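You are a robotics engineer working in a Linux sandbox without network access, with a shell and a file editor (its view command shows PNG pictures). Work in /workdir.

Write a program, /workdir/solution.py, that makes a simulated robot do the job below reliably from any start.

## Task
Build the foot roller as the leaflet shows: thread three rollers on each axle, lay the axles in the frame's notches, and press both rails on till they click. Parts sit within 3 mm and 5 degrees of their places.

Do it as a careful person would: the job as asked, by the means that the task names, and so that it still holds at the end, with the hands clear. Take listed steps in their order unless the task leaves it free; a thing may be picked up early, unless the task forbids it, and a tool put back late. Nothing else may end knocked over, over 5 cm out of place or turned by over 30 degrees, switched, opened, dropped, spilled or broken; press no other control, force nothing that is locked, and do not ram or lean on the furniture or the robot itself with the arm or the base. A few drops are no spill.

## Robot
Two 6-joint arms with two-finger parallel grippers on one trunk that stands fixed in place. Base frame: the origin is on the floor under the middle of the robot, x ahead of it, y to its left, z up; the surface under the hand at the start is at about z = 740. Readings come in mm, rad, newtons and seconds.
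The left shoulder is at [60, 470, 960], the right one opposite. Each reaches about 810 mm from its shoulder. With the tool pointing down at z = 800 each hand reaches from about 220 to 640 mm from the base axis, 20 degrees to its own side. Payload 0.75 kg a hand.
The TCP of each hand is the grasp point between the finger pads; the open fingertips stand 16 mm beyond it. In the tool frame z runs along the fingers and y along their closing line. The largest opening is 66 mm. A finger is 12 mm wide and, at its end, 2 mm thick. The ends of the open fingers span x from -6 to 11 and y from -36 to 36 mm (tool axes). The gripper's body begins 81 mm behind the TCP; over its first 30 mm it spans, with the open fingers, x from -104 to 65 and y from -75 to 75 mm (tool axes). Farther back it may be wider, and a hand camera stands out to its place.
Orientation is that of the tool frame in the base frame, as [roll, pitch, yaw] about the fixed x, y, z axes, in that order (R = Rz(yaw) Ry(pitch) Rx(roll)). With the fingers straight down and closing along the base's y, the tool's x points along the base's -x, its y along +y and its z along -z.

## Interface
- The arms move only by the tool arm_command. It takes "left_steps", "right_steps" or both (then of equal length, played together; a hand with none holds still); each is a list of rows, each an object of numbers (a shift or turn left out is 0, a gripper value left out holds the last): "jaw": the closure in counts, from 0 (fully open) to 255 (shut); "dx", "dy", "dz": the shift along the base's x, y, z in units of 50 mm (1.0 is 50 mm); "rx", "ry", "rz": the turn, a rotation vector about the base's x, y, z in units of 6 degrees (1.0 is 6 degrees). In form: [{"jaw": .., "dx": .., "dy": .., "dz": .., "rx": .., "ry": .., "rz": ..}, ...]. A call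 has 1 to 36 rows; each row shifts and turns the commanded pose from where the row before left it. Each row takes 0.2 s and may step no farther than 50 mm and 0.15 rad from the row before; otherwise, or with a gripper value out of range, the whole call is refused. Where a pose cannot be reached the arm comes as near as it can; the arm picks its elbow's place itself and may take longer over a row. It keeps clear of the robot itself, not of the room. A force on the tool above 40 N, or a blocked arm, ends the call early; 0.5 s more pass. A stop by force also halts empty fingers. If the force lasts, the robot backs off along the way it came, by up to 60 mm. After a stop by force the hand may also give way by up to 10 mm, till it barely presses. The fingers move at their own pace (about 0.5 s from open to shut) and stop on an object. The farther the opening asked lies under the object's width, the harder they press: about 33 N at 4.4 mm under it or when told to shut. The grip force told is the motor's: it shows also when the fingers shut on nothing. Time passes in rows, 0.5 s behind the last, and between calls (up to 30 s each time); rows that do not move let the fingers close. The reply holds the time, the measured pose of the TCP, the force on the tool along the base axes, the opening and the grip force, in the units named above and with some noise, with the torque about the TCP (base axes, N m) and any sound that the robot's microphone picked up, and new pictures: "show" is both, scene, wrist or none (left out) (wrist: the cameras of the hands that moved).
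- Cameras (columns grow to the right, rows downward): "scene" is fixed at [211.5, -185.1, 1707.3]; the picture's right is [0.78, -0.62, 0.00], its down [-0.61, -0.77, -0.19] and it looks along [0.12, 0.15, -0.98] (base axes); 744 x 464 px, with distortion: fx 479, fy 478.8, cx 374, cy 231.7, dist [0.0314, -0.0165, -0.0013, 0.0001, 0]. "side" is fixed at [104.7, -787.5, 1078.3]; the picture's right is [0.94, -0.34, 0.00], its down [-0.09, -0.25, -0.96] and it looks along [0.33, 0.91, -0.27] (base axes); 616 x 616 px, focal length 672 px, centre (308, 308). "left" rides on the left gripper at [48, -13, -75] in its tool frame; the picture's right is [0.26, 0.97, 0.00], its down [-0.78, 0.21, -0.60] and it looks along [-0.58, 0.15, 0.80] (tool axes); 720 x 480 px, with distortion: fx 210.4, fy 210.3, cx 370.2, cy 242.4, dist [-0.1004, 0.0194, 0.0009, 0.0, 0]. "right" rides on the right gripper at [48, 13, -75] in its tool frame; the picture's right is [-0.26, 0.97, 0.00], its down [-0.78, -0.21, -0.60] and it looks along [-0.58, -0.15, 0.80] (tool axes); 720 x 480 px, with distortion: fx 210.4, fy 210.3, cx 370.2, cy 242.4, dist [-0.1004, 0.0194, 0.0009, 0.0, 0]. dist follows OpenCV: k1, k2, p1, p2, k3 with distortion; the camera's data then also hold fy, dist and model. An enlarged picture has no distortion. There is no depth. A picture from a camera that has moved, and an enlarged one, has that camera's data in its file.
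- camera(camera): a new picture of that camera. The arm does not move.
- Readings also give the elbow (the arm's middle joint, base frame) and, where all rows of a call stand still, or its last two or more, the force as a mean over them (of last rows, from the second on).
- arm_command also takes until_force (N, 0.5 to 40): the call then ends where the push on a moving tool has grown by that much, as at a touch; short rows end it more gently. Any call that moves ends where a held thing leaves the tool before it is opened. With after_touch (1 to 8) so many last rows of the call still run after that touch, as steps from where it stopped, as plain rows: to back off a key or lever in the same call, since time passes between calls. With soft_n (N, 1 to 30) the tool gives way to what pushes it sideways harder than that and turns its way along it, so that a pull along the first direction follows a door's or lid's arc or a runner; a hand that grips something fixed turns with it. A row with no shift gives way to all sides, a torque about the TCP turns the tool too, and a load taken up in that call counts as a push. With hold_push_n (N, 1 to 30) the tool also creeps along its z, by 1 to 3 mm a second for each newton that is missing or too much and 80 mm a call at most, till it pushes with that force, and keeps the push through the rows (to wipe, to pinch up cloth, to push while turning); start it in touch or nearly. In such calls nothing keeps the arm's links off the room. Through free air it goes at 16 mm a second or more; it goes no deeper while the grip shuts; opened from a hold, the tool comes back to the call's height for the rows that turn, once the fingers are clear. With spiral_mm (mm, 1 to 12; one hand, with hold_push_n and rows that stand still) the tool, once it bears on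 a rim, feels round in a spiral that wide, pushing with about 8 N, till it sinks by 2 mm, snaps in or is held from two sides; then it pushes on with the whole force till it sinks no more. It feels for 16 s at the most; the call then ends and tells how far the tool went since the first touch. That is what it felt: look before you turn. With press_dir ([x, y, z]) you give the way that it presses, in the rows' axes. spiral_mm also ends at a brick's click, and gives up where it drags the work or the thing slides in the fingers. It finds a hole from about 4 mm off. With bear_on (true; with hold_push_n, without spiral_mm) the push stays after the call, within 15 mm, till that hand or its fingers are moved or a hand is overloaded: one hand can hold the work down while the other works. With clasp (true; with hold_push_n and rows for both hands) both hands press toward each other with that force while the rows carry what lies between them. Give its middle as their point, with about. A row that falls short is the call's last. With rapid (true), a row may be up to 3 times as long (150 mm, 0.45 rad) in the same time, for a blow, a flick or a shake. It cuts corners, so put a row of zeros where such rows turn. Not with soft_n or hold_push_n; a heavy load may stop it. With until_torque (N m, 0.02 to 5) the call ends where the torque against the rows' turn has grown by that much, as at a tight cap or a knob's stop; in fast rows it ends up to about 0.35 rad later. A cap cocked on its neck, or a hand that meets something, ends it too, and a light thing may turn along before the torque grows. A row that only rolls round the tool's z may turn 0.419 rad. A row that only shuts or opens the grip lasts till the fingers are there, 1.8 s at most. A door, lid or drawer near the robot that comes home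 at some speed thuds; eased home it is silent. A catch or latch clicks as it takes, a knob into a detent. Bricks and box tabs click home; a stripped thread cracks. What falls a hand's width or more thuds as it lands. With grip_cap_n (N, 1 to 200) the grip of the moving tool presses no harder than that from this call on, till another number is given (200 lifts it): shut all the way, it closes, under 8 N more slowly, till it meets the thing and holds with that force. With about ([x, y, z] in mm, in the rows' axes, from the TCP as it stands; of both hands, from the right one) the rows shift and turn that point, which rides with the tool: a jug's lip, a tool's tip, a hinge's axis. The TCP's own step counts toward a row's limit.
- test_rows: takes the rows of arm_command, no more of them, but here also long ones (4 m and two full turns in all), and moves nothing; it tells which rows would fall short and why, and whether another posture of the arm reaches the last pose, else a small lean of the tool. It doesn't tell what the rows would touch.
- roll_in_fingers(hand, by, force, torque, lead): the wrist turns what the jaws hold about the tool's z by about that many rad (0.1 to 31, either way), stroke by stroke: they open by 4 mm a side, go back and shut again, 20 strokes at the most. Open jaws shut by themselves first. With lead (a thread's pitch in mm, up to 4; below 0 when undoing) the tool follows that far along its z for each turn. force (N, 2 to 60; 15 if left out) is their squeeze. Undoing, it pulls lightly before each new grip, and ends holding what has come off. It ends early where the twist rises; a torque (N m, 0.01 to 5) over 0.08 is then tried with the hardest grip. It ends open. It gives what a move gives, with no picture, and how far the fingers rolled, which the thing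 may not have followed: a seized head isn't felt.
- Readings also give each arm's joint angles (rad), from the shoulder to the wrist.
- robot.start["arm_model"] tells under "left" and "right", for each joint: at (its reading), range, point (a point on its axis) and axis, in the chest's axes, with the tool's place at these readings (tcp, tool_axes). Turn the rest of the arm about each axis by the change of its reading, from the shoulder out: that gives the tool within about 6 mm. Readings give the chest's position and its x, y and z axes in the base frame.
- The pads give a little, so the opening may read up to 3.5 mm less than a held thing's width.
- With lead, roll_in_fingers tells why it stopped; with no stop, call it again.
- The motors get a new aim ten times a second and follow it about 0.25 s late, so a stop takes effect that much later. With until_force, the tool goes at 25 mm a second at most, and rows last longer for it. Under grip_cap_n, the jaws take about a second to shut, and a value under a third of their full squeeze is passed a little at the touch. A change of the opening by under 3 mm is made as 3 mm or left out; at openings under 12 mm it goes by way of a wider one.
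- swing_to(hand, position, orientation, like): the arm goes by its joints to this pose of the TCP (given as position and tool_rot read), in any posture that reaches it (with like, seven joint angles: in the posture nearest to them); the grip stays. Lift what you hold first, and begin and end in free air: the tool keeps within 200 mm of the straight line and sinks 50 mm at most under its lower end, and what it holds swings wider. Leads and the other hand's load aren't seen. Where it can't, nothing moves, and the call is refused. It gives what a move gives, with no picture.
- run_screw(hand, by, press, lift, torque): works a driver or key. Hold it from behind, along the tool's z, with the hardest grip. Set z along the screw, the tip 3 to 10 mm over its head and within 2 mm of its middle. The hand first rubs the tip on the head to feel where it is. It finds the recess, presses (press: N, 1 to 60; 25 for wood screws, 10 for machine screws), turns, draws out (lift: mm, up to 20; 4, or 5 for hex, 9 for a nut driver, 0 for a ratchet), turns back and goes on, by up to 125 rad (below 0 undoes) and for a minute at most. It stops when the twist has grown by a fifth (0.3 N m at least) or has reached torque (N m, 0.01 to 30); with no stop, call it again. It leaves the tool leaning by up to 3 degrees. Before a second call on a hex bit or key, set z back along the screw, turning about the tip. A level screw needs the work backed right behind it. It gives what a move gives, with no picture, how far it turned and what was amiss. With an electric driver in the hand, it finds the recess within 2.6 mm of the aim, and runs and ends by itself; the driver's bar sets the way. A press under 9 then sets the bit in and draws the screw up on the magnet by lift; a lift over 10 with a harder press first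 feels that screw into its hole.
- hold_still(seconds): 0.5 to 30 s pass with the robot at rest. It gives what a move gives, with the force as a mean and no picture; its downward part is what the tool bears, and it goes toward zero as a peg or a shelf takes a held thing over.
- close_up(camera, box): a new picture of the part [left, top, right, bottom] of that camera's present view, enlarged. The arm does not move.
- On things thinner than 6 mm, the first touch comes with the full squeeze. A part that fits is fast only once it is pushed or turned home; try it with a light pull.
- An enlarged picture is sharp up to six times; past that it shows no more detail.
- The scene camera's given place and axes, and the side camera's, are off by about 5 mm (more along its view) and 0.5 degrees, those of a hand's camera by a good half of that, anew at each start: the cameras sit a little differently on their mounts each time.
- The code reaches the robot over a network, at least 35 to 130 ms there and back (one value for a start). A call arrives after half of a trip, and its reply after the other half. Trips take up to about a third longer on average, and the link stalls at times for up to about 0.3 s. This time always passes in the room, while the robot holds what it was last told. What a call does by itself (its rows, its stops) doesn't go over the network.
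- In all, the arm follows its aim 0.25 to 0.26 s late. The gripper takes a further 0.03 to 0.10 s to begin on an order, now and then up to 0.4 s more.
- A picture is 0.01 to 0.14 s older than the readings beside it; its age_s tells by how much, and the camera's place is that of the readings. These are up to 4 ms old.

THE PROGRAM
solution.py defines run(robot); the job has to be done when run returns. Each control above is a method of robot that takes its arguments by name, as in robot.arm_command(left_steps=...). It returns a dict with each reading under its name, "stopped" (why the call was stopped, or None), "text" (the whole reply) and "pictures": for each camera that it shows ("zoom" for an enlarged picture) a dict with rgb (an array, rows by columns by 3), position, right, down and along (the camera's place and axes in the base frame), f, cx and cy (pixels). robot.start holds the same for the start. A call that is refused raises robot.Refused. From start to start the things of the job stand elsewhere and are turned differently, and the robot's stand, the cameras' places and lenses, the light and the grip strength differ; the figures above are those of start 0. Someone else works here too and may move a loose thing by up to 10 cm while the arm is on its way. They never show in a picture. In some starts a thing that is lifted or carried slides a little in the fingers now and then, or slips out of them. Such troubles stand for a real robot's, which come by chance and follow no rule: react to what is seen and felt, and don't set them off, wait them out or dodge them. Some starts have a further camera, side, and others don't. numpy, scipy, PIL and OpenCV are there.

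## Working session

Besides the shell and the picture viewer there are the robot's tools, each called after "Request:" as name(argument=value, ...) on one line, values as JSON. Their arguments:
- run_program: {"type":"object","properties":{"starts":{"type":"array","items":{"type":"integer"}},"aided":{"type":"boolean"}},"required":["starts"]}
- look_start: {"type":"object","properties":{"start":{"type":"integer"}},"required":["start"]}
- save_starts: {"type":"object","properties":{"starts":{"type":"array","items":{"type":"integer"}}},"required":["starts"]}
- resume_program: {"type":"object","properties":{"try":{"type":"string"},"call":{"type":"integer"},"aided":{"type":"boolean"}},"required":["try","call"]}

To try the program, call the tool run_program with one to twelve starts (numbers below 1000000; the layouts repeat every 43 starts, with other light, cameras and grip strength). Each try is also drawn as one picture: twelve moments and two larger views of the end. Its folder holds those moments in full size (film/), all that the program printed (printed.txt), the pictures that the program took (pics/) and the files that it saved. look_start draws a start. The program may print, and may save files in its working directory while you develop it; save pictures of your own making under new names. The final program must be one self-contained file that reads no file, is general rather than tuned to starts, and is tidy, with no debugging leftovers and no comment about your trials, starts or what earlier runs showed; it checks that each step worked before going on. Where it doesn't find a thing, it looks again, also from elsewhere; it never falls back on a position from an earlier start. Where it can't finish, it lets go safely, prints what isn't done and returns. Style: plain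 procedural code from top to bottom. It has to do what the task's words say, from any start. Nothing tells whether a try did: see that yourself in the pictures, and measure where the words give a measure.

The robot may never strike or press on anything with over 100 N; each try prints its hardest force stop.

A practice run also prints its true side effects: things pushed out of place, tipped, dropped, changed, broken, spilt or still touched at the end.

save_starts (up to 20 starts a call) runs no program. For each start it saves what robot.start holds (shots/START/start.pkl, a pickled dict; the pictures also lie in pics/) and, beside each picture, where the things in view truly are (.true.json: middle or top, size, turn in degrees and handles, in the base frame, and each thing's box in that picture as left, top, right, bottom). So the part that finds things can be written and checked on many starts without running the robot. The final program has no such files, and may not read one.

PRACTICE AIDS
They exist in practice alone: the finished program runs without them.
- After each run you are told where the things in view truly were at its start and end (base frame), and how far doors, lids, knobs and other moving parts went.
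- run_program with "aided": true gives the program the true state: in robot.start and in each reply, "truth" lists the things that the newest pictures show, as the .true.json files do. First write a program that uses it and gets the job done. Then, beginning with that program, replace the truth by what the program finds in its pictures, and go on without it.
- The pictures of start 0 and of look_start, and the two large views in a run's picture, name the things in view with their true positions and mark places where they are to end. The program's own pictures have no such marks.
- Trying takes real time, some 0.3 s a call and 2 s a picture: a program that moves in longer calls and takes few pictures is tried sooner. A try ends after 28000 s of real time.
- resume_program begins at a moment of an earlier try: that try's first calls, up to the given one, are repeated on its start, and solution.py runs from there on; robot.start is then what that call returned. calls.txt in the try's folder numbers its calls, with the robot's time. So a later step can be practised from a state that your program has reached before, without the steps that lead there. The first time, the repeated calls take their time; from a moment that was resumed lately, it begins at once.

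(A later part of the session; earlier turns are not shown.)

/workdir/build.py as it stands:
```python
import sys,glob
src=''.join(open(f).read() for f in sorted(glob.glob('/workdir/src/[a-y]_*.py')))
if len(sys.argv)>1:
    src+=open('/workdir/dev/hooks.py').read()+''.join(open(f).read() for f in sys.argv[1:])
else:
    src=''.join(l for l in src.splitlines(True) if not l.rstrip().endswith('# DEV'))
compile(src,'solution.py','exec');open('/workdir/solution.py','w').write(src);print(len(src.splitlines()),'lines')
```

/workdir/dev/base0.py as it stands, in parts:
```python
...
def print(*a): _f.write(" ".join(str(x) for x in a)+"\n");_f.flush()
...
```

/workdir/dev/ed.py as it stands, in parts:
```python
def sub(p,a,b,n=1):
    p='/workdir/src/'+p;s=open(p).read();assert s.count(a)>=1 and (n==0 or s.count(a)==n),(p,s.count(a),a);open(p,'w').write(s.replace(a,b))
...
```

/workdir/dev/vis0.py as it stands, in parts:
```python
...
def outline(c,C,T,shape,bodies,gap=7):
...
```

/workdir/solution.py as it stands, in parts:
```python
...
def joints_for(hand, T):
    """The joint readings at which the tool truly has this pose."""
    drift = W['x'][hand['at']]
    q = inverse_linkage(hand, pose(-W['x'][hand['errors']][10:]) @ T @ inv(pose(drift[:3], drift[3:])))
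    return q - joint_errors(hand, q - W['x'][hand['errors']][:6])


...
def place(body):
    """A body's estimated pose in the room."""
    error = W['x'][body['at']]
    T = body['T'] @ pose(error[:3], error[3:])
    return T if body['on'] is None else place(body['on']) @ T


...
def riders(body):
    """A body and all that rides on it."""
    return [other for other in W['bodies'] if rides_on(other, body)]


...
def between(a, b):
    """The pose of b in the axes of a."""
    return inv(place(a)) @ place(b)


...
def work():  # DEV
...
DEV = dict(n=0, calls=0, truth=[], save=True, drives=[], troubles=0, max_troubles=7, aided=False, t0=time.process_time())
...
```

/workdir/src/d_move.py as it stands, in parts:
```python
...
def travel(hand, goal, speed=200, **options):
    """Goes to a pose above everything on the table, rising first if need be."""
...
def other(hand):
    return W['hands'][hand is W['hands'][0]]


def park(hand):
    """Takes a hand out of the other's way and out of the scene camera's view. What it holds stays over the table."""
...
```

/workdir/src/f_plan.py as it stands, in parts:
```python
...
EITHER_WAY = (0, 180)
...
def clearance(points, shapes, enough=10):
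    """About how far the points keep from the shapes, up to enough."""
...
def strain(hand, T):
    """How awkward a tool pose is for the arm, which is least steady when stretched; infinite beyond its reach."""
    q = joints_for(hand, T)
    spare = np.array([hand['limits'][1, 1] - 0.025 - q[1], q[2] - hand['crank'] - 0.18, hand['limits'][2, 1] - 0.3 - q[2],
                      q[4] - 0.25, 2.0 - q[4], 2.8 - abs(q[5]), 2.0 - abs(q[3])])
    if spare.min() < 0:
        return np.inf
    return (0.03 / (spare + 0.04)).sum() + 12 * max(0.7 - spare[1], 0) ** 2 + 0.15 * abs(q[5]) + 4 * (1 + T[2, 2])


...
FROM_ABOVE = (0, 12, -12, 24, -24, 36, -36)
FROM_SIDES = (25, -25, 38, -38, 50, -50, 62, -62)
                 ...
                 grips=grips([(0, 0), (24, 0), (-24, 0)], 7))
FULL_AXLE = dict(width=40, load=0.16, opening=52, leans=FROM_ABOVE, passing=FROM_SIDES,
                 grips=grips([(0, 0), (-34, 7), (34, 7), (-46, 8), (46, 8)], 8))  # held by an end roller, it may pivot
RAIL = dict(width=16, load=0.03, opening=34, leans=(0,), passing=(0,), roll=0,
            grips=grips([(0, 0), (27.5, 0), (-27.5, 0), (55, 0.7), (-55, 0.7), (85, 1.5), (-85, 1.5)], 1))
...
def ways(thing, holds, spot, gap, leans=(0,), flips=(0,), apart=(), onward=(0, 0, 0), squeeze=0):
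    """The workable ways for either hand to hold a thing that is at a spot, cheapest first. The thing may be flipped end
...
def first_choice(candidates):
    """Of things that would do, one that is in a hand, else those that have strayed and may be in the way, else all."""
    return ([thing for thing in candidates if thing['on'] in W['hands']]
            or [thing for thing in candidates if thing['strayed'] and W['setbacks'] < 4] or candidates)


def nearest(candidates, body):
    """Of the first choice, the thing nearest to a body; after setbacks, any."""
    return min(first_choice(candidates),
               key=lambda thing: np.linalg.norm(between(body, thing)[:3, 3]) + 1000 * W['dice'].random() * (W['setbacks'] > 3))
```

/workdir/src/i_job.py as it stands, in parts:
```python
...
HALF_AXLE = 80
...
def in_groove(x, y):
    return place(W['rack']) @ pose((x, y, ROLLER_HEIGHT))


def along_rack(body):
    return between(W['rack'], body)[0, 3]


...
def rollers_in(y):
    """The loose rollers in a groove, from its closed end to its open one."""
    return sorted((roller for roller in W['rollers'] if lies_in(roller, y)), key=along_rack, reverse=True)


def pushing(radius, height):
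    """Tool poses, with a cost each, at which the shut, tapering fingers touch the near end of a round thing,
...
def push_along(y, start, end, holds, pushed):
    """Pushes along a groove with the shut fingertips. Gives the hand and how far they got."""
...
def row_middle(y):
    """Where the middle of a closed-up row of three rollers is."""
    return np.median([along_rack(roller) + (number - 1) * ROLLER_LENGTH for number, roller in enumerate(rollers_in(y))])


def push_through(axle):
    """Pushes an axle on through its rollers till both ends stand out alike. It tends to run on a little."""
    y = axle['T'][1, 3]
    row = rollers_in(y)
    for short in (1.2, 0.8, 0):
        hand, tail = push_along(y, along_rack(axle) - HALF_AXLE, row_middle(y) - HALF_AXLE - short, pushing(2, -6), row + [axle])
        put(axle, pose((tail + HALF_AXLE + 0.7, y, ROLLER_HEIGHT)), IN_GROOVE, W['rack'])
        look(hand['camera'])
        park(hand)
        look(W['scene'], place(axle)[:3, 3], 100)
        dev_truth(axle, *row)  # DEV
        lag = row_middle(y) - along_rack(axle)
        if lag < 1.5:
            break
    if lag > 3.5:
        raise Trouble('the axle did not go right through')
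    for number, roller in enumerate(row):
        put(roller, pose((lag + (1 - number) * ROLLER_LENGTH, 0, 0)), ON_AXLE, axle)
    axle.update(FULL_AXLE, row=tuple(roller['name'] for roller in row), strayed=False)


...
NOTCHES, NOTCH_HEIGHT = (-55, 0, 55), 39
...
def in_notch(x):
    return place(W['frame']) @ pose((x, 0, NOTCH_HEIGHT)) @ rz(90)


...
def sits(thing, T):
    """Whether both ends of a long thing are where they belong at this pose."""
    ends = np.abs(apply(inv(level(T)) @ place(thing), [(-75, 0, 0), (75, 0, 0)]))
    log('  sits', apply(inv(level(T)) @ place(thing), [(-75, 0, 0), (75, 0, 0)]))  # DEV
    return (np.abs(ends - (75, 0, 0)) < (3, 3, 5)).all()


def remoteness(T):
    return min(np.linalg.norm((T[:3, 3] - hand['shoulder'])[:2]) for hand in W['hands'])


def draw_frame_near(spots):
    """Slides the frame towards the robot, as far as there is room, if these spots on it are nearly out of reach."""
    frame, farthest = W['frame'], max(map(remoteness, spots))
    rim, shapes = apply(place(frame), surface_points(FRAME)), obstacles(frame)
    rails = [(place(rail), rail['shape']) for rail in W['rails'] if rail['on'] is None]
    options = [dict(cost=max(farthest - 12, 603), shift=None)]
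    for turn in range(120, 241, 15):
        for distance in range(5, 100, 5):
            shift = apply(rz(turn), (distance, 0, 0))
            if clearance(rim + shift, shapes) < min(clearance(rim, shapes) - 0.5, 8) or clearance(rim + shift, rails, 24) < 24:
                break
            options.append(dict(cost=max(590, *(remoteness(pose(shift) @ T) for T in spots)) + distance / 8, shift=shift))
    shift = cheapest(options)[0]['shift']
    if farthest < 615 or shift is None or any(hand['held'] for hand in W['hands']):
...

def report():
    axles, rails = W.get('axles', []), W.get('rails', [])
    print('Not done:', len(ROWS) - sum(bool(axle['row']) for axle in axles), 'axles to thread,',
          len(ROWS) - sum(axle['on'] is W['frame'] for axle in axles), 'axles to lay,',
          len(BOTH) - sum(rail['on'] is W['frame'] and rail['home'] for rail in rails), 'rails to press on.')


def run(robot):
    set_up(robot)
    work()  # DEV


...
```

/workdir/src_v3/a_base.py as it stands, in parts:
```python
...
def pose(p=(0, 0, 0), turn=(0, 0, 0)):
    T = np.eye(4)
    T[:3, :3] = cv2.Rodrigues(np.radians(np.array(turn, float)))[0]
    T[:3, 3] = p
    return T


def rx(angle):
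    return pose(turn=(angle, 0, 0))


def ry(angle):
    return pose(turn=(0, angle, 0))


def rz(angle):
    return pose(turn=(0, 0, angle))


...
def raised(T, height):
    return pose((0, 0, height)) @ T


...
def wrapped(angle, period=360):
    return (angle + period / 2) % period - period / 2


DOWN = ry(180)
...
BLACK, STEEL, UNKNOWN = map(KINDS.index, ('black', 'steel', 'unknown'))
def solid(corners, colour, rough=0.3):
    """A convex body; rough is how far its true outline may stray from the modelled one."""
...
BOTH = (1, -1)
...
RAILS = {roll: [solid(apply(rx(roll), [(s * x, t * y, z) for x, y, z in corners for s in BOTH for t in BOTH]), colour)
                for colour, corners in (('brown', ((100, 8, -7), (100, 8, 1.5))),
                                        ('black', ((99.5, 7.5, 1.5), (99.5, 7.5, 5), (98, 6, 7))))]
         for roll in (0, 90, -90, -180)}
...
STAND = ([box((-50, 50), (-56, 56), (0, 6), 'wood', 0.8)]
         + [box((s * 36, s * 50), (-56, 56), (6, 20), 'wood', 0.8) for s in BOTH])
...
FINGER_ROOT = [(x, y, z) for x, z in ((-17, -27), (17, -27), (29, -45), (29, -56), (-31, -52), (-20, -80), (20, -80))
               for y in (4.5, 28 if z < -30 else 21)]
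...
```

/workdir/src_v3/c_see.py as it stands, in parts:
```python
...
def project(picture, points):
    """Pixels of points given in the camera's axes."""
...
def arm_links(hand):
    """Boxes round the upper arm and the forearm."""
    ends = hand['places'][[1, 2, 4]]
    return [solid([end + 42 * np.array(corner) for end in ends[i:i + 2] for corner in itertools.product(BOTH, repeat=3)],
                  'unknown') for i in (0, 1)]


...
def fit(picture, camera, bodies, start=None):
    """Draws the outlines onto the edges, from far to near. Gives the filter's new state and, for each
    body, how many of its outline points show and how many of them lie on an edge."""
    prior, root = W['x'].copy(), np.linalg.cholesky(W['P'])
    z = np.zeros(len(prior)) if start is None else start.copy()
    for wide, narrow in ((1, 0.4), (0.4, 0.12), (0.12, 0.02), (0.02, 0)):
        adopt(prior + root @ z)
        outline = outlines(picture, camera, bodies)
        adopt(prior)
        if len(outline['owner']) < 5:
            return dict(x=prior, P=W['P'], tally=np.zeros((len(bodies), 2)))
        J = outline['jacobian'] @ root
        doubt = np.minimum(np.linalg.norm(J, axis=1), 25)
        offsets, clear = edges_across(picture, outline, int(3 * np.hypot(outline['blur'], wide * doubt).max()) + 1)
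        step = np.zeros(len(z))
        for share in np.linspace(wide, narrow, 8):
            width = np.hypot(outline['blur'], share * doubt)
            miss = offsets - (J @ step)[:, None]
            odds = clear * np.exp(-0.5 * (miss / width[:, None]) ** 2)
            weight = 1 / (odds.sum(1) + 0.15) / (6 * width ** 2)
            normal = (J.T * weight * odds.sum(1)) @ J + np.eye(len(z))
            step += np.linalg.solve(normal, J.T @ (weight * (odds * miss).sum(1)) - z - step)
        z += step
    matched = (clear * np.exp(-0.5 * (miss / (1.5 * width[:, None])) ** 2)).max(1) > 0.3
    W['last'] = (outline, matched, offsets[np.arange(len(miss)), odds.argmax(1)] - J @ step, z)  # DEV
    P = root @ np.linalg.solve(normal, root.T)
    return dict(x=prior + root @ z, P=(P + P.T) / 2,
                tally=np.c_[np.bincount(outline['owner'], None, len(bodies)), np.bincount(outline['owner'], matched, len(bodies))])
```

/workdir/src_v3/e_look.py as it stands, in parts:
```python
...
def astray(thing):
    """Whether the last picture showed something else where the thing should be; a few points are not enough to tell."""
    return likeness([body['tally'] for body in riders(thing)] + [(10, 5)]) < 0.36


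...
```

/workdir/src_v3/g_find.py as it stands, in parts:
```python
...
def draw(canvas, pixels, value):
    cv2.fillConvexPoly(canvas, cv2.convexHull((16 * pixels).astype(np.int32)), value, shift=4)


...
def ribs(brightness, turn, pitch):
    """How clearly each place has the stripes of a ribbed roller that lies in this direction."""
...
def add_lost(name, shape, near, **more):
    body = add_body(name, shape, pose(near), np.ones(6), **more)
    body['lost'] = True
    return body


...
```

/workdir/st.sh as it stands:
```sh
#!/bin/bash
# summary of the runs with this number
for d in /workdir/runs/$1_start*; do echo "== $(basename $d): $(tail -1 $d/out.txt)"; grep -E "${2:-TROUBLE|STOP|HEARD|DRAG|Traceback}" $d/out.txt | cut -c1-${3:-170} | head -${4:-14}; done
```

```bash
cd /workdir && cat dev/q4.py && python3 dev/q4.py runs/035_start* && ./st.sh 035 'TROUBLE|STOP|Traceback' 170 6; ls runs/035_start15 | grep -v -E 'look|ck_'; cat runs/035_start15/printed.txt
```

```text
import re,sys,glob,numpy as np
np.set_printoptions(precision=1,suppress=True,linewidth=200)
for d in sys.argv[1:]:
    L=open(d+'/out.txt').read().split('\n');out=[]
    for i,l in enumerate(L):
        if 'TRUE frame' in l and sum('TRUE axle' in x for x in L[i-4:i]) and sum('TRUE' in x for x in L[i-4:i])==4 and 'sits' in L[i+1]:
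            g=lambda x:(np.array(eval(re.search(r'\[[^]]*\]',x).group())),np.array(re.search(r'est-true \[([^]]*)\]',x).group(1).split(),float),float(re.search(r'hd (\S+)',x).group(1)))
            try:
                f,fe,hd=g(l);u=np.array([-np.sin(np.radians(hd)),np.cos(np.radians(hd)),0])
                P=[g(x) for x in L[i-4:i]]
            except Exception: continue
            t=[(p-f)@u for p,e,h in P];e=[(p+e-f-fe)@u for p,e,h in P]
            s=np.sign(u@[1,-.3,0]) 
            out.append('ax %+.1f(%+.1f) ro %+.1f(%+.1f) sp %.0f'%(s*t[3],s*e[3],s*np.mean(t[:3]),s*np.mean(e[:3]),np.ptp(t[:3])))
    print(d[-7:],' | '.join(out))
start15 ax -0.5(+1.4) ro -0.4(-0.4) sp 92 | ax +0.3(+0.9) ro -0.1(-0.5) sp 93 | ax -0.6(-0.7) ro +0.5(+0.5) sp 92 | ax -1.2(-0.9) ro +0.1(+0.0) sp 94 | ax -0.3(-0.4) ro +0.6(+0.5) sp 92
start25 ax -0.4(-0.1) ro -0.3(+0.0) sp 92 | ax +0.3(+0.4) ro +0.9(+0.8) sp 93 | ax -1.0(-0.6) ro +1.0(+0.6) sp 92 | ax +0.8(+1.0) ro +0.1(+0.5) sp 93
start37 ax -1.0(-0.3) ro -0.0(-0.5) sp 92 | ax +1.0(+0.4) ro +1.7(+0.5) sp 93 | ax -1.0(-0.4) ro -0.3(-0.9) sp 93 | ax +1.0(+1.3) ro +1.3(+0.8) sp 93 | ax -0.1(-0.2) ro -0.1(-0.7) sp 92
start53 ax -1.7(-0.9) ro -0.7(-1.5) sp 92 | ax +0.7(+1.3) ro +1.4(+0.8) sp 93 | ax +0.0(-0.1) ro +0.0(-0.3) sp 92 | ax +0.3(-0.1) ro -0.4(-1.0) sp 93
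start57 ax -0.2(+0.6) ro -1.5(-1.5) sp 93 | ax +1.8(+1.7) ro +0.5(-0.5) sp 93 | ax -1.0(-1.2) ro -0.7(-0.6) sp 93 | ax +1.0(-0.2) ro +0.3(+0.1) sp 93 | ax +1.1(+1.6) ro +0.1(+0.0) sp 92
start89 ax -2.2(-0.7) ro -1.8(-0.7) sp 93 | ax +2.1(+0.6) ro +2.1(+0.4) sp 92 | ax +1.0(+0.6) ro +2.0(+1.2) sp 92 | ax -1.1(-0.4) ro -0.1(-0.7) sp 92
== 035_start15: 817 END cpu 78
 73 STOP stopped in row 6 (left hand): the held thing left the tool; the commanded pose is now the measured one
 74 TROUBLE the knobbly slipped out of the fingers | command < drive < move < pick_up < fetch < lay < move_roller < thread_axles
322 STOP stopped in row 7 (right hand): the held thing left the tool; the commanded pose is now the measured one
323 TROUBLE the axle slipped out of the fingers | command < drive < move < pick_up < fetch < skewer < thread_axles
== 035_start25: 796 END cpu 73
== 035_start37: 802 END cpu 84
233 STOP stopped in row 7 (right hand): the held thing left the tool; the commanded pose is now the measured one
234 TROUBLE the axle slipped out of the fingers | command < drive < move < pick_up < fetch < skewer < thread_axles
== 035_start53: 733 END cpu 65
== 035_start57: 878 END cpu 77
205 STOP stopped in row 7 (left hand): the held thing left the tool; the commanded pose is now the measured one
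206 TROUBLE the knobbly slipped out of the fingers | command < drive < move < pick_up < fetch < lay < move_roller < thread_axles
== 035_start89: 699 END cpu 68
calls.txt
drives.pkl
film
film.png
out.txt
pics
printed.txt
solution.py
Trouble: the knobbly slipped out of the fingers
Trouble: the axle slipped out of the fingers
The foot roller is built.
```

```bash
cd /workdir && cp -r src src_v4 && python3 - <<'E'
s=open('build.py').read()
s=s.replace("    src=''.join(l for l in src.splitlines(True) if not l.rstrip().endswith('# DEV'))","    src=src.replace('    work()  # DEV\\n\\n\\n','')\n    src=''.join(l for l in src.splitlines(True) if not l.rstrip().endswith('# DEV'))")
open('build.py','w').write(s)
E
python3 build.py && grep -n -E 'DEV|dev_|log\(' solution.py; awk 'length>120{print FILENAME": "FNR": "$0}' src/*.py | grep -v DEV; python3 -m pyflakes solution.py 2>&1 | head; python3 - <<'E'
import ast,re,collections
s=open('/workdir/solution.py').read();t=ast.parse(s)
names=collections.Counter(n.id for n in ast.walk(t) if isinstance(n,ast.Name) and isinstance(n.ctx,ast.Load))
for n in t.body:
    if isinstance(n,ast.FunctionDef):
        if not names[n.name]: print('unused def',n.name)
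        st={x.id for x in ast.walk(n) if isinstance(x,ast.Name) and isinstance(x.ctx,ast.Store)}|{a.arg for a in n.args.args}
        ld={x.id for x in ast.walk(n) if isinstance(x,ast.Name) and isinstance(x.ctx,ast.Load)}
        if st-ld-{'_'}: print('unused in',n.name,st-ld-{'_'})
    if isinstance(n,ast.Assign):
        for x in ast.walk(n):
            if isinstance(x,ast.Name) and isinstance(x.ctx,ast.Store) and not names[x.id]: print('unused',x.id)
print([i for i,l in enumerate(s.split('\n')) if l!=l.rstrip()], s.count('\n\n\n\n'))
E
```

```text
1808 lines
87:    g = np.log(np.asarray(rgb, np.float32) + 12)
src/a_base.py: 15: ROWS = (('ribbed', 'knobbly', 'ribbed'), ('knobbly', 'smooth', 'knobbly'), ('ribbed', 'knobbly', 'ribbed'))  # as on the leaflet
src/a_base.py: 145: FINGERS = {s: [solid(np.array(FINGER_TIP) * (1, s, 1), 'black', 0.2), solid(np.array(FINGER_ROOT) * (1, s, 1), 'unknown')]
src/c_see.py: 26:     return [solid([end + 42 * np.array(corner) for end in ends[i:i + 2] for corner in itertools.product(BOTH, repeat=3)],
src/c_see.py: 89:     shown = (inner > 1 - 6 / distance) & (outer > 1 - 3 / distance) & (own == kind) & (behind != kind) & (behind != UNKNOWN)
src/c_see.py: 95:     across *= np.sign(np.einsum('ni,nij,nj->n', across, slopes, normals))[:, None] / np.linalg.norm(across, axis=1)[:, None]
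src/c_see.py: 157:                 tally=np.c_[np.bincount(outline['owner'], None, len(bodies)), np.bincount(outline['owner'], matched, len(bodies))])
src/d_move.py: 97:     """A tool pose as the wrist's place on the plan, the tool's height, its turn, its sideways lean and its forward lean."""
src/e_look.py: 32:     bodies = [body for body in W['bodies'] if not body['lost'] and any(part['kind'] != UNKNOWN for part in body['shape'])]
src/f_plan.py: 7:     return np.vstack([np.linspace(a, b, int(np.linalg.norm(b - a) / spacing) + 2) for part in shape for a, b in part['ends']])
src/f_plan.py: 52:     spare = np.array([hand['limits'][1, 1] - 0.025 - q[1], q[2] - hand['crank'] - 0.18, hand['limits'][2, 1] - 0.3 - q[2],
src/f_plan.py: 97:                 cost += extra + abs(lean) / 100 + 0.1 * strain(hand, raised(T, 80)) + 0.2 * strain(hand, pose(onward) @ T)
src/f_plan.py: 125:                                for lean in leans] for way in options]) for options, sign in ((firsts, 1), (seconds, -1))]
src/f_plan.py: 186:                key=lambda thing: np.linalg.norm(between(body, thing)[:3, 3]) + 1000 * W['dice'].random() * (W['setbacks'] > 3))
src/g_find.py: 57:         return cv2.remap(image, np.where(shown[..., None], project(lens, local), 0).astype(np.float32), None, cv2.INTER_LINEAR)
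src/g_find.py: 71:             draw(explained[part['kind']], (points[:, :2] - centre[:2] + reach) / (ticks[1] - ticks[0]), 1 + (body is not W['rack']))
src/g_find.py: 81:     strength = np.hypot(*(cv2.GaussianBlur(np.float32(relief * wave(phase)), (0, 0), 5 / pitch) for wave in (np.sin, np.cos)))
src/g_find.py: 101:                 evidence = np.maximum(0.8 * evidence, shares[kind] * (explained[kind] < 2) * ribs(brightness, turn, pitch))
src/g_find.py: 109:         if all(np.linalg.norm(option[1] - point) > 20 or abs(wrapped(option[2] - turn, 180)) > 25 for _, point, turn in distinct):
src/g_find.py: 115:     """Puts a thing that was seen at a point into the groove there, or else on the highest things under its two halves."""
src/g_find.py: 168:     sides = [dict(roll=roll, shape=shape) for roll, shape in RAILS.items() if thing['name'] == 'rail' and thing['strayed']]
src/g_find.py: 185:     best = max((option for option in options if option['match'] >= (0.6 if thin else 0.4)), key=lambda option: option['score'], default=None)
src/g_find.py: 206:     options = [line @ pose((-back - more, 0, 0)) @ ry(pitch) @ rx(lean) @ rz(turn) @ DOWN for more in range(-90, 400, 15)]
src/g_find.py: 208:     travel(hand, options[int(np.argmin([strain(hand, T) + abs(number - 6) / 4 for number, T in enumerate(options)]))], gap=66)
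src/g_find.py: 251:                  stand=add_lost('stand', STAND, middle), rails=[add_lost('rail', RAILS[0], middle, **RAIL) for _ in BOTH])
src/h_act.py: 26:     views, tallies = [(other(hand)['camera'], 90)] * other(hand)['watching'] + [(W['scene'], 130), (hand['camera'], np.inf)], 0
src/i_job.py: 40:     options = ways(None, holds, in_groove(start, y), 0, apart=pushed, onward=(in_groove(end, y) - in_groove(start, y))[:3, 3])
src/i_job.py: 118:     for way in ways(axle, axle['grips'], in_groove(start, y), 24, flips=EITHER_WAY, apart=row, onward=105 * place(W['rack'])[:3, 0]):
src/i_job.py: 160:         hand, tail = push_along(y, along_rack(axle) - HALF_AXLE, row_middle(y) - HALF_AXLE - short, pushing(2, -6), row + [axle])
src/i_job.py: 218:             y = min((y for y in wanted if any(roller['name'] == wanted[y] for roller in spares)), key=lambda y: len(rollers_in(y)))
src/i_job.py: 267:             if clearance(rim + shift, shapes) < min(clearance(rim, shapes) - 0.5, 8) or clearance(rim + shift, rails, 24) < 24:
src/i_job.py: 269:             options.append(dict(cost=max(590, *(remoteness(pose(shift) @ T) for T in spots)) + distance / 8, shift=shift))
src/i_job.py: 332:     if astray(thing) or any(astray(roller) for roller in W['rollers'] if roller['on'] is thing) or not sits(thing, spot()):
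src/i_job.py: 340:     shoulder = min((hand['shoulder'] for hand in W['hands']), key=lambda point: np.linalg.norm(point - place(W['rack'])[:3, 3]))
src/i_job.py: 341:     order, done = sorted(zip(NOTCHES, ROWS), key=lambda notch: -np.linalg.norm(in_notch(notch[0])[:3, 3] - shoulder)), []
src/i_job.py: 386:                 hand['load'] = -force / 9.8  # the rail bears the hand up, and the joints are sent on by what they give to that
python3.13: No module named pyflakes
unused _
unused def run
[] 0
```

```bash
cd /workdir && cat > /tmp/e4.py <<'E'
exec(open('/workdir/dev/ed.py').read())
sub('a_base.py',"""ROWS = (('ribbed', 'knobbly', 'ribbed'), ('knobbly', 'smooth', 'knobbly'), ('ribbed', 'knobbly', 'ribbed'))  # as on the leaflet
W = {}
""","""# The rollers on each axle, as the leaflet shows them.
ROWS = (('ribbed', 'knobbly', 'ribbed'), ('knobbly', 'smooth', 'knobbly'), ('ribbed', 'knobbly', 'ribbed'))
W = {}  # all that is known of the world
""")
sub('a_base.py',"""'black', 0.2), solid(np.array(FINGER_ROOT) * (1, s, 1), 'unknown')]
           for s in BOTH}""","""'black', 0.2),
               solid(np.array(FINGER_ROOT) * (1, s, 1), 'unknown')] for s in BOTH}""")
sub('c_see.py',"""    ends = hand['places'][[1, 2, 4]]
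    return [solid([end + 42 * np.array(corner) for end in ends[i:i + 2] for corner in itertools.product(BOTH, repeat=3)],
                  'unknown') for i in (0, 1)]""","""    ends, cube = hand['places'][[1, 2, 4]], 42 * np.array(list(itertools.product(BOTH, repeat=3)))
    return [solid(np.vstack([end + cube for end in ends[i:i + 2]]), 'unknown') for i in (0, 1)]""")
sub('c_see.py',"""    shown = (inner > 1 - 6 / distance) & (outer > 1 - 3 / distance) & (own == kind) & (behind != kind) & (behind != UNKNOWN)""",
"""    shown = ((inner > 1 - 6 / distance) & (outer > 1 - 3 / distance)
             & (own == kind) & (behind != kind) & (behind != UNKNOWN))""")
sub('c_see.py',"""    across *= np.sign(np.einsum('ni,nij,nj->n', across, slopes, normals))[:, None] / np.linalg.norm(across, axis=1)[:, None]""",
"""    across *= (np.sign(np.einsum('ni,nij,nj->n', across, slopes, normals)) / np.linalg.norm(across, axis=1))[:, None]""")
sub('c_see.py',"""    return dict(x=prior + root @ z, P=(P + P.T) / 2,
                tally=np.c_[np.bincount(outline['owner'], None, len(bodies)), np.bincount(outline['owner'], matched, len(bodies))])""",
"""    tally = np.transpose([np.bincount(outline['owner'], counted, len(bodies)) for counted in (None, matched)])
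    return dict(x=prior + root @ z, P=(P + P.T) / 2, tally=tally)""")
sub('d_move.py',"""the tool's height, its turn, its sideways lean and its forward lean.""","""the tool's height, its turn, and its leans aside and ahead.""")
sub('e_look.py',"""    bodies = [body for body in W['bodies'] if not body['lost'] and any(part['kind'] != UNKNOWN for part in body['shape'])]""",
"""    bodies = [body for body in W['bodies']
              if not body['lost'] and any(part['kind'] != UNKNOWN for part in body['shape'])]""")
sub('f_plan.py',"""    return np.vstack([np.linspace(a, b, int(np.linalg.norm(b - a) / spacing) + 2) for part in shape for a, b in part['ends']])""",
"""    return np.vstack([np.linspace(a, b, int(np.linalg.norm(b - a) / spacing) + 2)
                      for part in shape for a, b in part['ends']])""")
sub('f_plan.py',"""    q = joints_for(hand, T)
    spare = np.array([hand['limits'][1, 1] - 0.025 - q[1], q[2] - hand['crank'] - 0.18, hand['limits'][2, 1] - 0.3 - q[2],""",
"""    q, most = joints_for(hand, T), hand['limits'][:, 1]
    spare = np.array([most[1] - 0.025 - q[1], q[2] - hand['crank'] - 0.18, most[2] - 0.3 - q[2],""")
sub('f_plan.py',"""                cost += extra + abs(lean) / 100 + 0.1 * strain(hand, raised(T, 80)) + 0.2 * strain(hand, pose(onward) @ T)""",
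"""                cost += extra + abs(lean) / 100
                cost += 0.1 * strain(hand, raised(T, 80)) + 0.2 * strain(hand, pose(onward) @ T)""")
sub('f_plan.py',"""                               for lean in leans] for way in options]) for options, sign in ((firsts, 1), (seconds, -1))]""",
"""                               for lean in leans] for way in options])
                    for options, sign in ((firsts, 1), (seconds, -1))]""")
sub('f_plan.py',"""    return min(first_choice(candidates),
               key=lambda thing: np.linalg.norm(between(body, thing)[:3, 3]) + 1000 * W['dice'].random() * (W['setbacks'] > 3))""",
"""    shuffle = 1000 * (W['setbacks'] > 3)
    return min(first_choice(candidates),
               key=lambda thing: np.linalg.norm(between(body, thing)[:3, 3]) + shuffle * W['dice'].random())""")
sub('f_plan.py',"""FULL_AXLE = dict(width=40, load=0.16, opening=52, leans=FROM_ABOVE, passing=FROM_SIDES,
                 grips=grips([(0, 0), (-34, 7), (34, 7), (-46, 8), (46, 8)], 8))  # held by an end roller, it may pivot""",
"""FULL_AXLE = dict(width=40, load=0.16, opening=52, leans=FROM_ABOVE, passing=FROM_SIDES,
                 grips=grips([(0, 0), (-34, 7), (34, 7), (-46, 8), (46, 8)], 8))  # balanced only by its middle roller""")
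sub('g_find.py',"""        return cv2.remap(image, np.where(shown[..., None], project(lens, local), 0).astype(np.float32), None, cv2.INTER_LINEAR)""",
"""        pixels = np.where(shown[..., None], project(lens, local), 0)
        return cv2.remap(image, pixels.astype(np.float32), None, cv2.INTER_LINEAR)""")
sub('g_find.py',"""            draw(explained[part['kind']], (points[:, :2] - centre[:2] + reach) / (ticks[1] - ticks[0]), 1 + (body is not W['rack']))""",
"""            pixels = (points[:, :2] - centre[:2] + reach) / (ticks[1] - ticks[0])
            draw(explained[part['kind']], pixels, 1 + (body is not W['rack']))""")
sub('g_find.py',"""    strength = np.hypot(*(cv2.GaussianBlur(np.float32(relief * wave(phase)), (0, 0), 5 / pitch) for wave in (np.sin, np.cos)))""",
"""    strength = np.hypot(*(cv2.GaussianBlur(np.float32(relief * wave(phase)), (0, 0), 5 / pitch)
                          for wave in (np.sin, np.cos)))""")
sub('g_find.py',"""                evidence = np.maximum(0.8 * evidence, shares[kind] * (explained[kind] < 2) * ribs(brightness, turn, pitch))""",
"""                striped = shares[kind] * (explained[kind] < 2) * ribs(brightness, turn, pitch)
                evidence = np.maximum(0.8 * evidence, striped)""")
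sub('g_find.py',"""abs(wrapped(option[2] - turn, 180)) > 25 for _, point, turn in distinct):""","""abs(wrapped(option[2] - turn, 180)) > 25
               for _, point, turn in distinct):""")
sub('g_find.py',"""Puts a thing that was seen at a point into the groove there, or else on the highest things under its two halves.""",
"""Puts a thing seen at a point into the groove there, or else on the highest things under its two halves.""")
sub('g_find.py',"""    sides = [dict(roll=roll, shape=shape) for roll, shape in RAILS.items() if thing['name'] == 'rail' and thing['strayed']]
    for side in sides or [{}]:""","""    sides = [dict(roll=roll, shape=shape) for roll, shape in RAILS.items()]
    for side in sides if thing['name'] == 'rail' and thing['strayed'] else [{}]:""")
sub('g_find.py',"""    best = max((option for option in options if option['match'] >= (0.6 if thin else 0.4)), key=lambda option: option['score'], default=None)""",
"""    best = max((option for option in options if option['match'] >= (0.6 if thin else 0.4)),
               key=lambda option: option['score'], default=None)""")
sub('g_find.py',"""    options = [line @ pose((-back - more, 0, 0)) @ ry(pitch) @ rx(lean) @ rz(turn) @ DOWN for more in range(-90, 400, 15)]
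    park(other(hand))
    travel(hand, options[int(np.argmin([strain(hand, T) + abs(number - 6) / 4 for number, T in enumerate(options)]))], gap=66)""",
"""    options = {more: line @ pose((-back - more, 0, 0)) @ ry(pitch) @ rx(lean) @ rz(turn) @ DOWN
               for more in range(-90, 400, 15)}
    park(other(hand))
    travel(hand, options[min(options, key=lambda more: strain(hand, options[more]) + abs(more) / 60)], gap=66)""")
sub('g_find.py',"""                 stand=add_lost('stand', STAND, middle), rails=[add_lost('rail', RAILS[0], middle, **RAIL) for _ in BOTH])""",
"""                 stand=add_lost('stand', STAND, middle),
                 rails=[add_lost('rail', RAILS[0], middle, **RAIL) for _ in BOTH])""")
sub('h_act.py',"""    views, tallies = [(other(hand)['camera'], 90)] * other(hand)['watching'] + [(W['scene'], 130), (hand['camera'], np.inf)], 0
""","""    views = [(other(hand)['camera'], 90)] * other(hand)['watching'] + [(W['scene'], 130), (hand['camera'], np.inf)]
    tallies = 0
""")
sub('i_job.py',"""    options = ways(None, holds, in_groove(start, y), 0, apart=pushed, onward=(in_groove(end, y) - in_groove(start, y))[:3, 3])""",
"""    stroke = (in_groove(end, y) - in_groove(start, y))[:3, 3]
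    options = ways(None, holds, in_groove(start, y), 0, apart=pushed, onward=stroke)""")
sub('i_job.py',"""    for way in ways(axle, axle['grips'], in_groove(start, y), 24, flips=EITHER_WAY, apart=row, onward=105 * place(W['rack'])[:3, 0]):""",
"""    stroke = 105 * place(W['rack'])[:3, 0]
    for way in ways(axle, axle['grips'], in_groove(start, y), 24, flips=EITHER_WAY, apart=row, onward=stroke):""")
sub('i_job.py',"""till both ends stand out alike. It tends to run on a little.""","""till both ends stand out alike, taking care not to overshoot.""")
sub('i_job.py',"""        hand, tail = push_along(y, along_rack(axle) - HALF_AXLE, row_middle(y) - HALF_AXLE - short, pushing(2, -6), row + [axle])""",
"""        start, end = along_rack(axle) - HALF_AXLE, row_middle(y) - HALF_AXLE - short
        hand, tail = push_along(y, start, end, pushing(2, -6), row + [axle])""")
sub('i_job.py',"""            y = min((y for y in wanted if any(roller['name'] == wanted[y] for roller in spares)), key=lambda y: len(rollers_in(y)))""",
"""            y = min((y for y in wanted if any(roller['name'] == wanted[y] for roller in spares)),
                    key=lambda y: len(rollers_in(y)))""")
sub('i_job.py',"""            if clearance(rim + shift, shapes) < min(clearance(rim, shapes) - 0.5, 8) or clearance(rim + shift, rails, 24) < 24:
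                break
            options.append(dict(cost=max(590, *(remoteness(pose(shift) @ T) for T in spots)) + distance / 8, shift=shift))""",
"""            if clearance(rim + shift, shapes) < margin or clearance(rim + shift, rails, 24) < 24:
                break
            reach = max(590, *(remoteness(pose(shift) @ T) for T in spots))
            options.append(dict(cost=reach + distance / 8, shift=shift))""")
sub('i_job.py',"""    options = [dict(cost=max(farthest - 12, 603), shift=None)]""","""    options, margin = [dict(cost=max(farthest - 12, 603), shift=None)], min(clearance(rim, shapes) - 0.5, 8)""")
sub('i_job.py',"""    if astray(thing) or any(astray(roller) for roller in W['rollers'] if roller['on'] is thing) or not sits(thing, spot()):""",
"""    if any(map(astray, riders(thing))) or not sits(thing, spot()):""")
sub('i_job.py',"""    shoulder = min((hand['shoulder'] for hand in W['hands']), key=lambda point: np.linalg.norm(point - place(W['rack'])[:3, 3]))
    order, done = sorted(zip(NOTCHES, ROWS), key=lambda notch: -np.linalg.norm(in_notch(notch[0])[:3, 3] - shoulder)), []
""","""    hand, done = min(W['hands'], key=lambda hand: from_shoulder(hand, place(W['rack']))), []
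    order = sorted(zip(NOTCHES, ROWS), key=lambda notch: -from_shoulder(hand, in_notch(notch[0])))
""")
sub('i_job.py',"""    return min(np.linalg.norm((T[:3, 3] - hand['shoulder'])[:2]) for hand in W['hands'])""","""    return min(from_shoulder(hand, T) for hand in W['hands'])""")
sub('i_job.py',"""def remoteness(T):""","""def from_shoulder(hand, T):
    return np.linalg.norm((T[:3, 3] - hand['shoulder'])[:2])


def remoteness(T):""")
sub('i_job.py',"""                hand['load'] = -force / 9.8  # the rail bears the hand up, and the joints are sent on by what they give to that""",
"""                # The rail bears the hand up, and the joints are sent on by as much as they give to that.
                hand['load'] = -force / 9.8""")
sub('i_job.py',"""def report():
""","""def report():
    \"\"\"Prints what is left to do.\"\"\"
""")
sub('i_job.py',"""def run(robot):
""","""def run(robot):
    \"\"\"Does the steps in their order. After any trouble it stands back, looks again and goes on from what it finds.\"\"\"
""")
E
python3 /tmp/e4.py && python3 build.py && awk 'length>120{print FNR": "$0}' solution.py; tail -42 solution.py; timeout 300 python3 dev/pl.py 14 23 | cut -c1-200
```

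```text
1835 lines
            W['setbacks'] = 0


# ---------------------------------------------------------------- the job

def report():
    """Prints what is left to do."""
    axles, rails = W.get('axles', []), W.get('rails', [])
    print('Not done:', len(ROWS) - sum(bool(axle['row']) for axle in axles), 'axles to thread,',
          len(ROWS) - sum(axle['on'] is W['frame'] for axle in axles), 'axles to lay,',
          len(BOTH) - sum(rail['on'] is W['frame'] and rail['home'] for rail in rails), 'rails to press on.')


def run(robot):
    """Does the steps in their order. After any trouble it stands back, looks again and goes on from what it finds."""
    set_up(robot)
    for _ in range(30):
        try:
            stand_back()
            survey()
            if W['setbacks'] > 2:
                empty_hands()
                survey()
            calibrate()
            thread_axles()
            lay_axles()
            fit_rails()
            stand_back()
            print('The foot roller is built.')
            return
        except Exception as trouble:
            print('Trouble:', trouble)
            W['setbacks'] += 1
    report()
    for _ in range(3):
        try:
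            stand_back()
            empty_hands()
            return
        except Exception as trouble:
            print('Trouble:', trouble)
            W['setbacks'] += 6
14 ri:l1 kn:l2 sm:l2 ri:l2 kn:l3 ax:rl8 ax:rl8 ax:rl8 | DRAG[-20 -35](673,1.1) ax:l5 ax:r2 ax:l6 ax:r3 ax:l5 | ra:r2 P1/0 DRAG[-92  25](663,1.0) ra:r7 P2/12 30s
23 ri:l2 kn:l1 sm:l2 ri:l2 kn:l2 ax:rl8 ax:rl8 ax:rl8 | ax:l7 ax:l5 ax:l4 | ra:r3 P2/12 ra:r3 P1/0 26s
```

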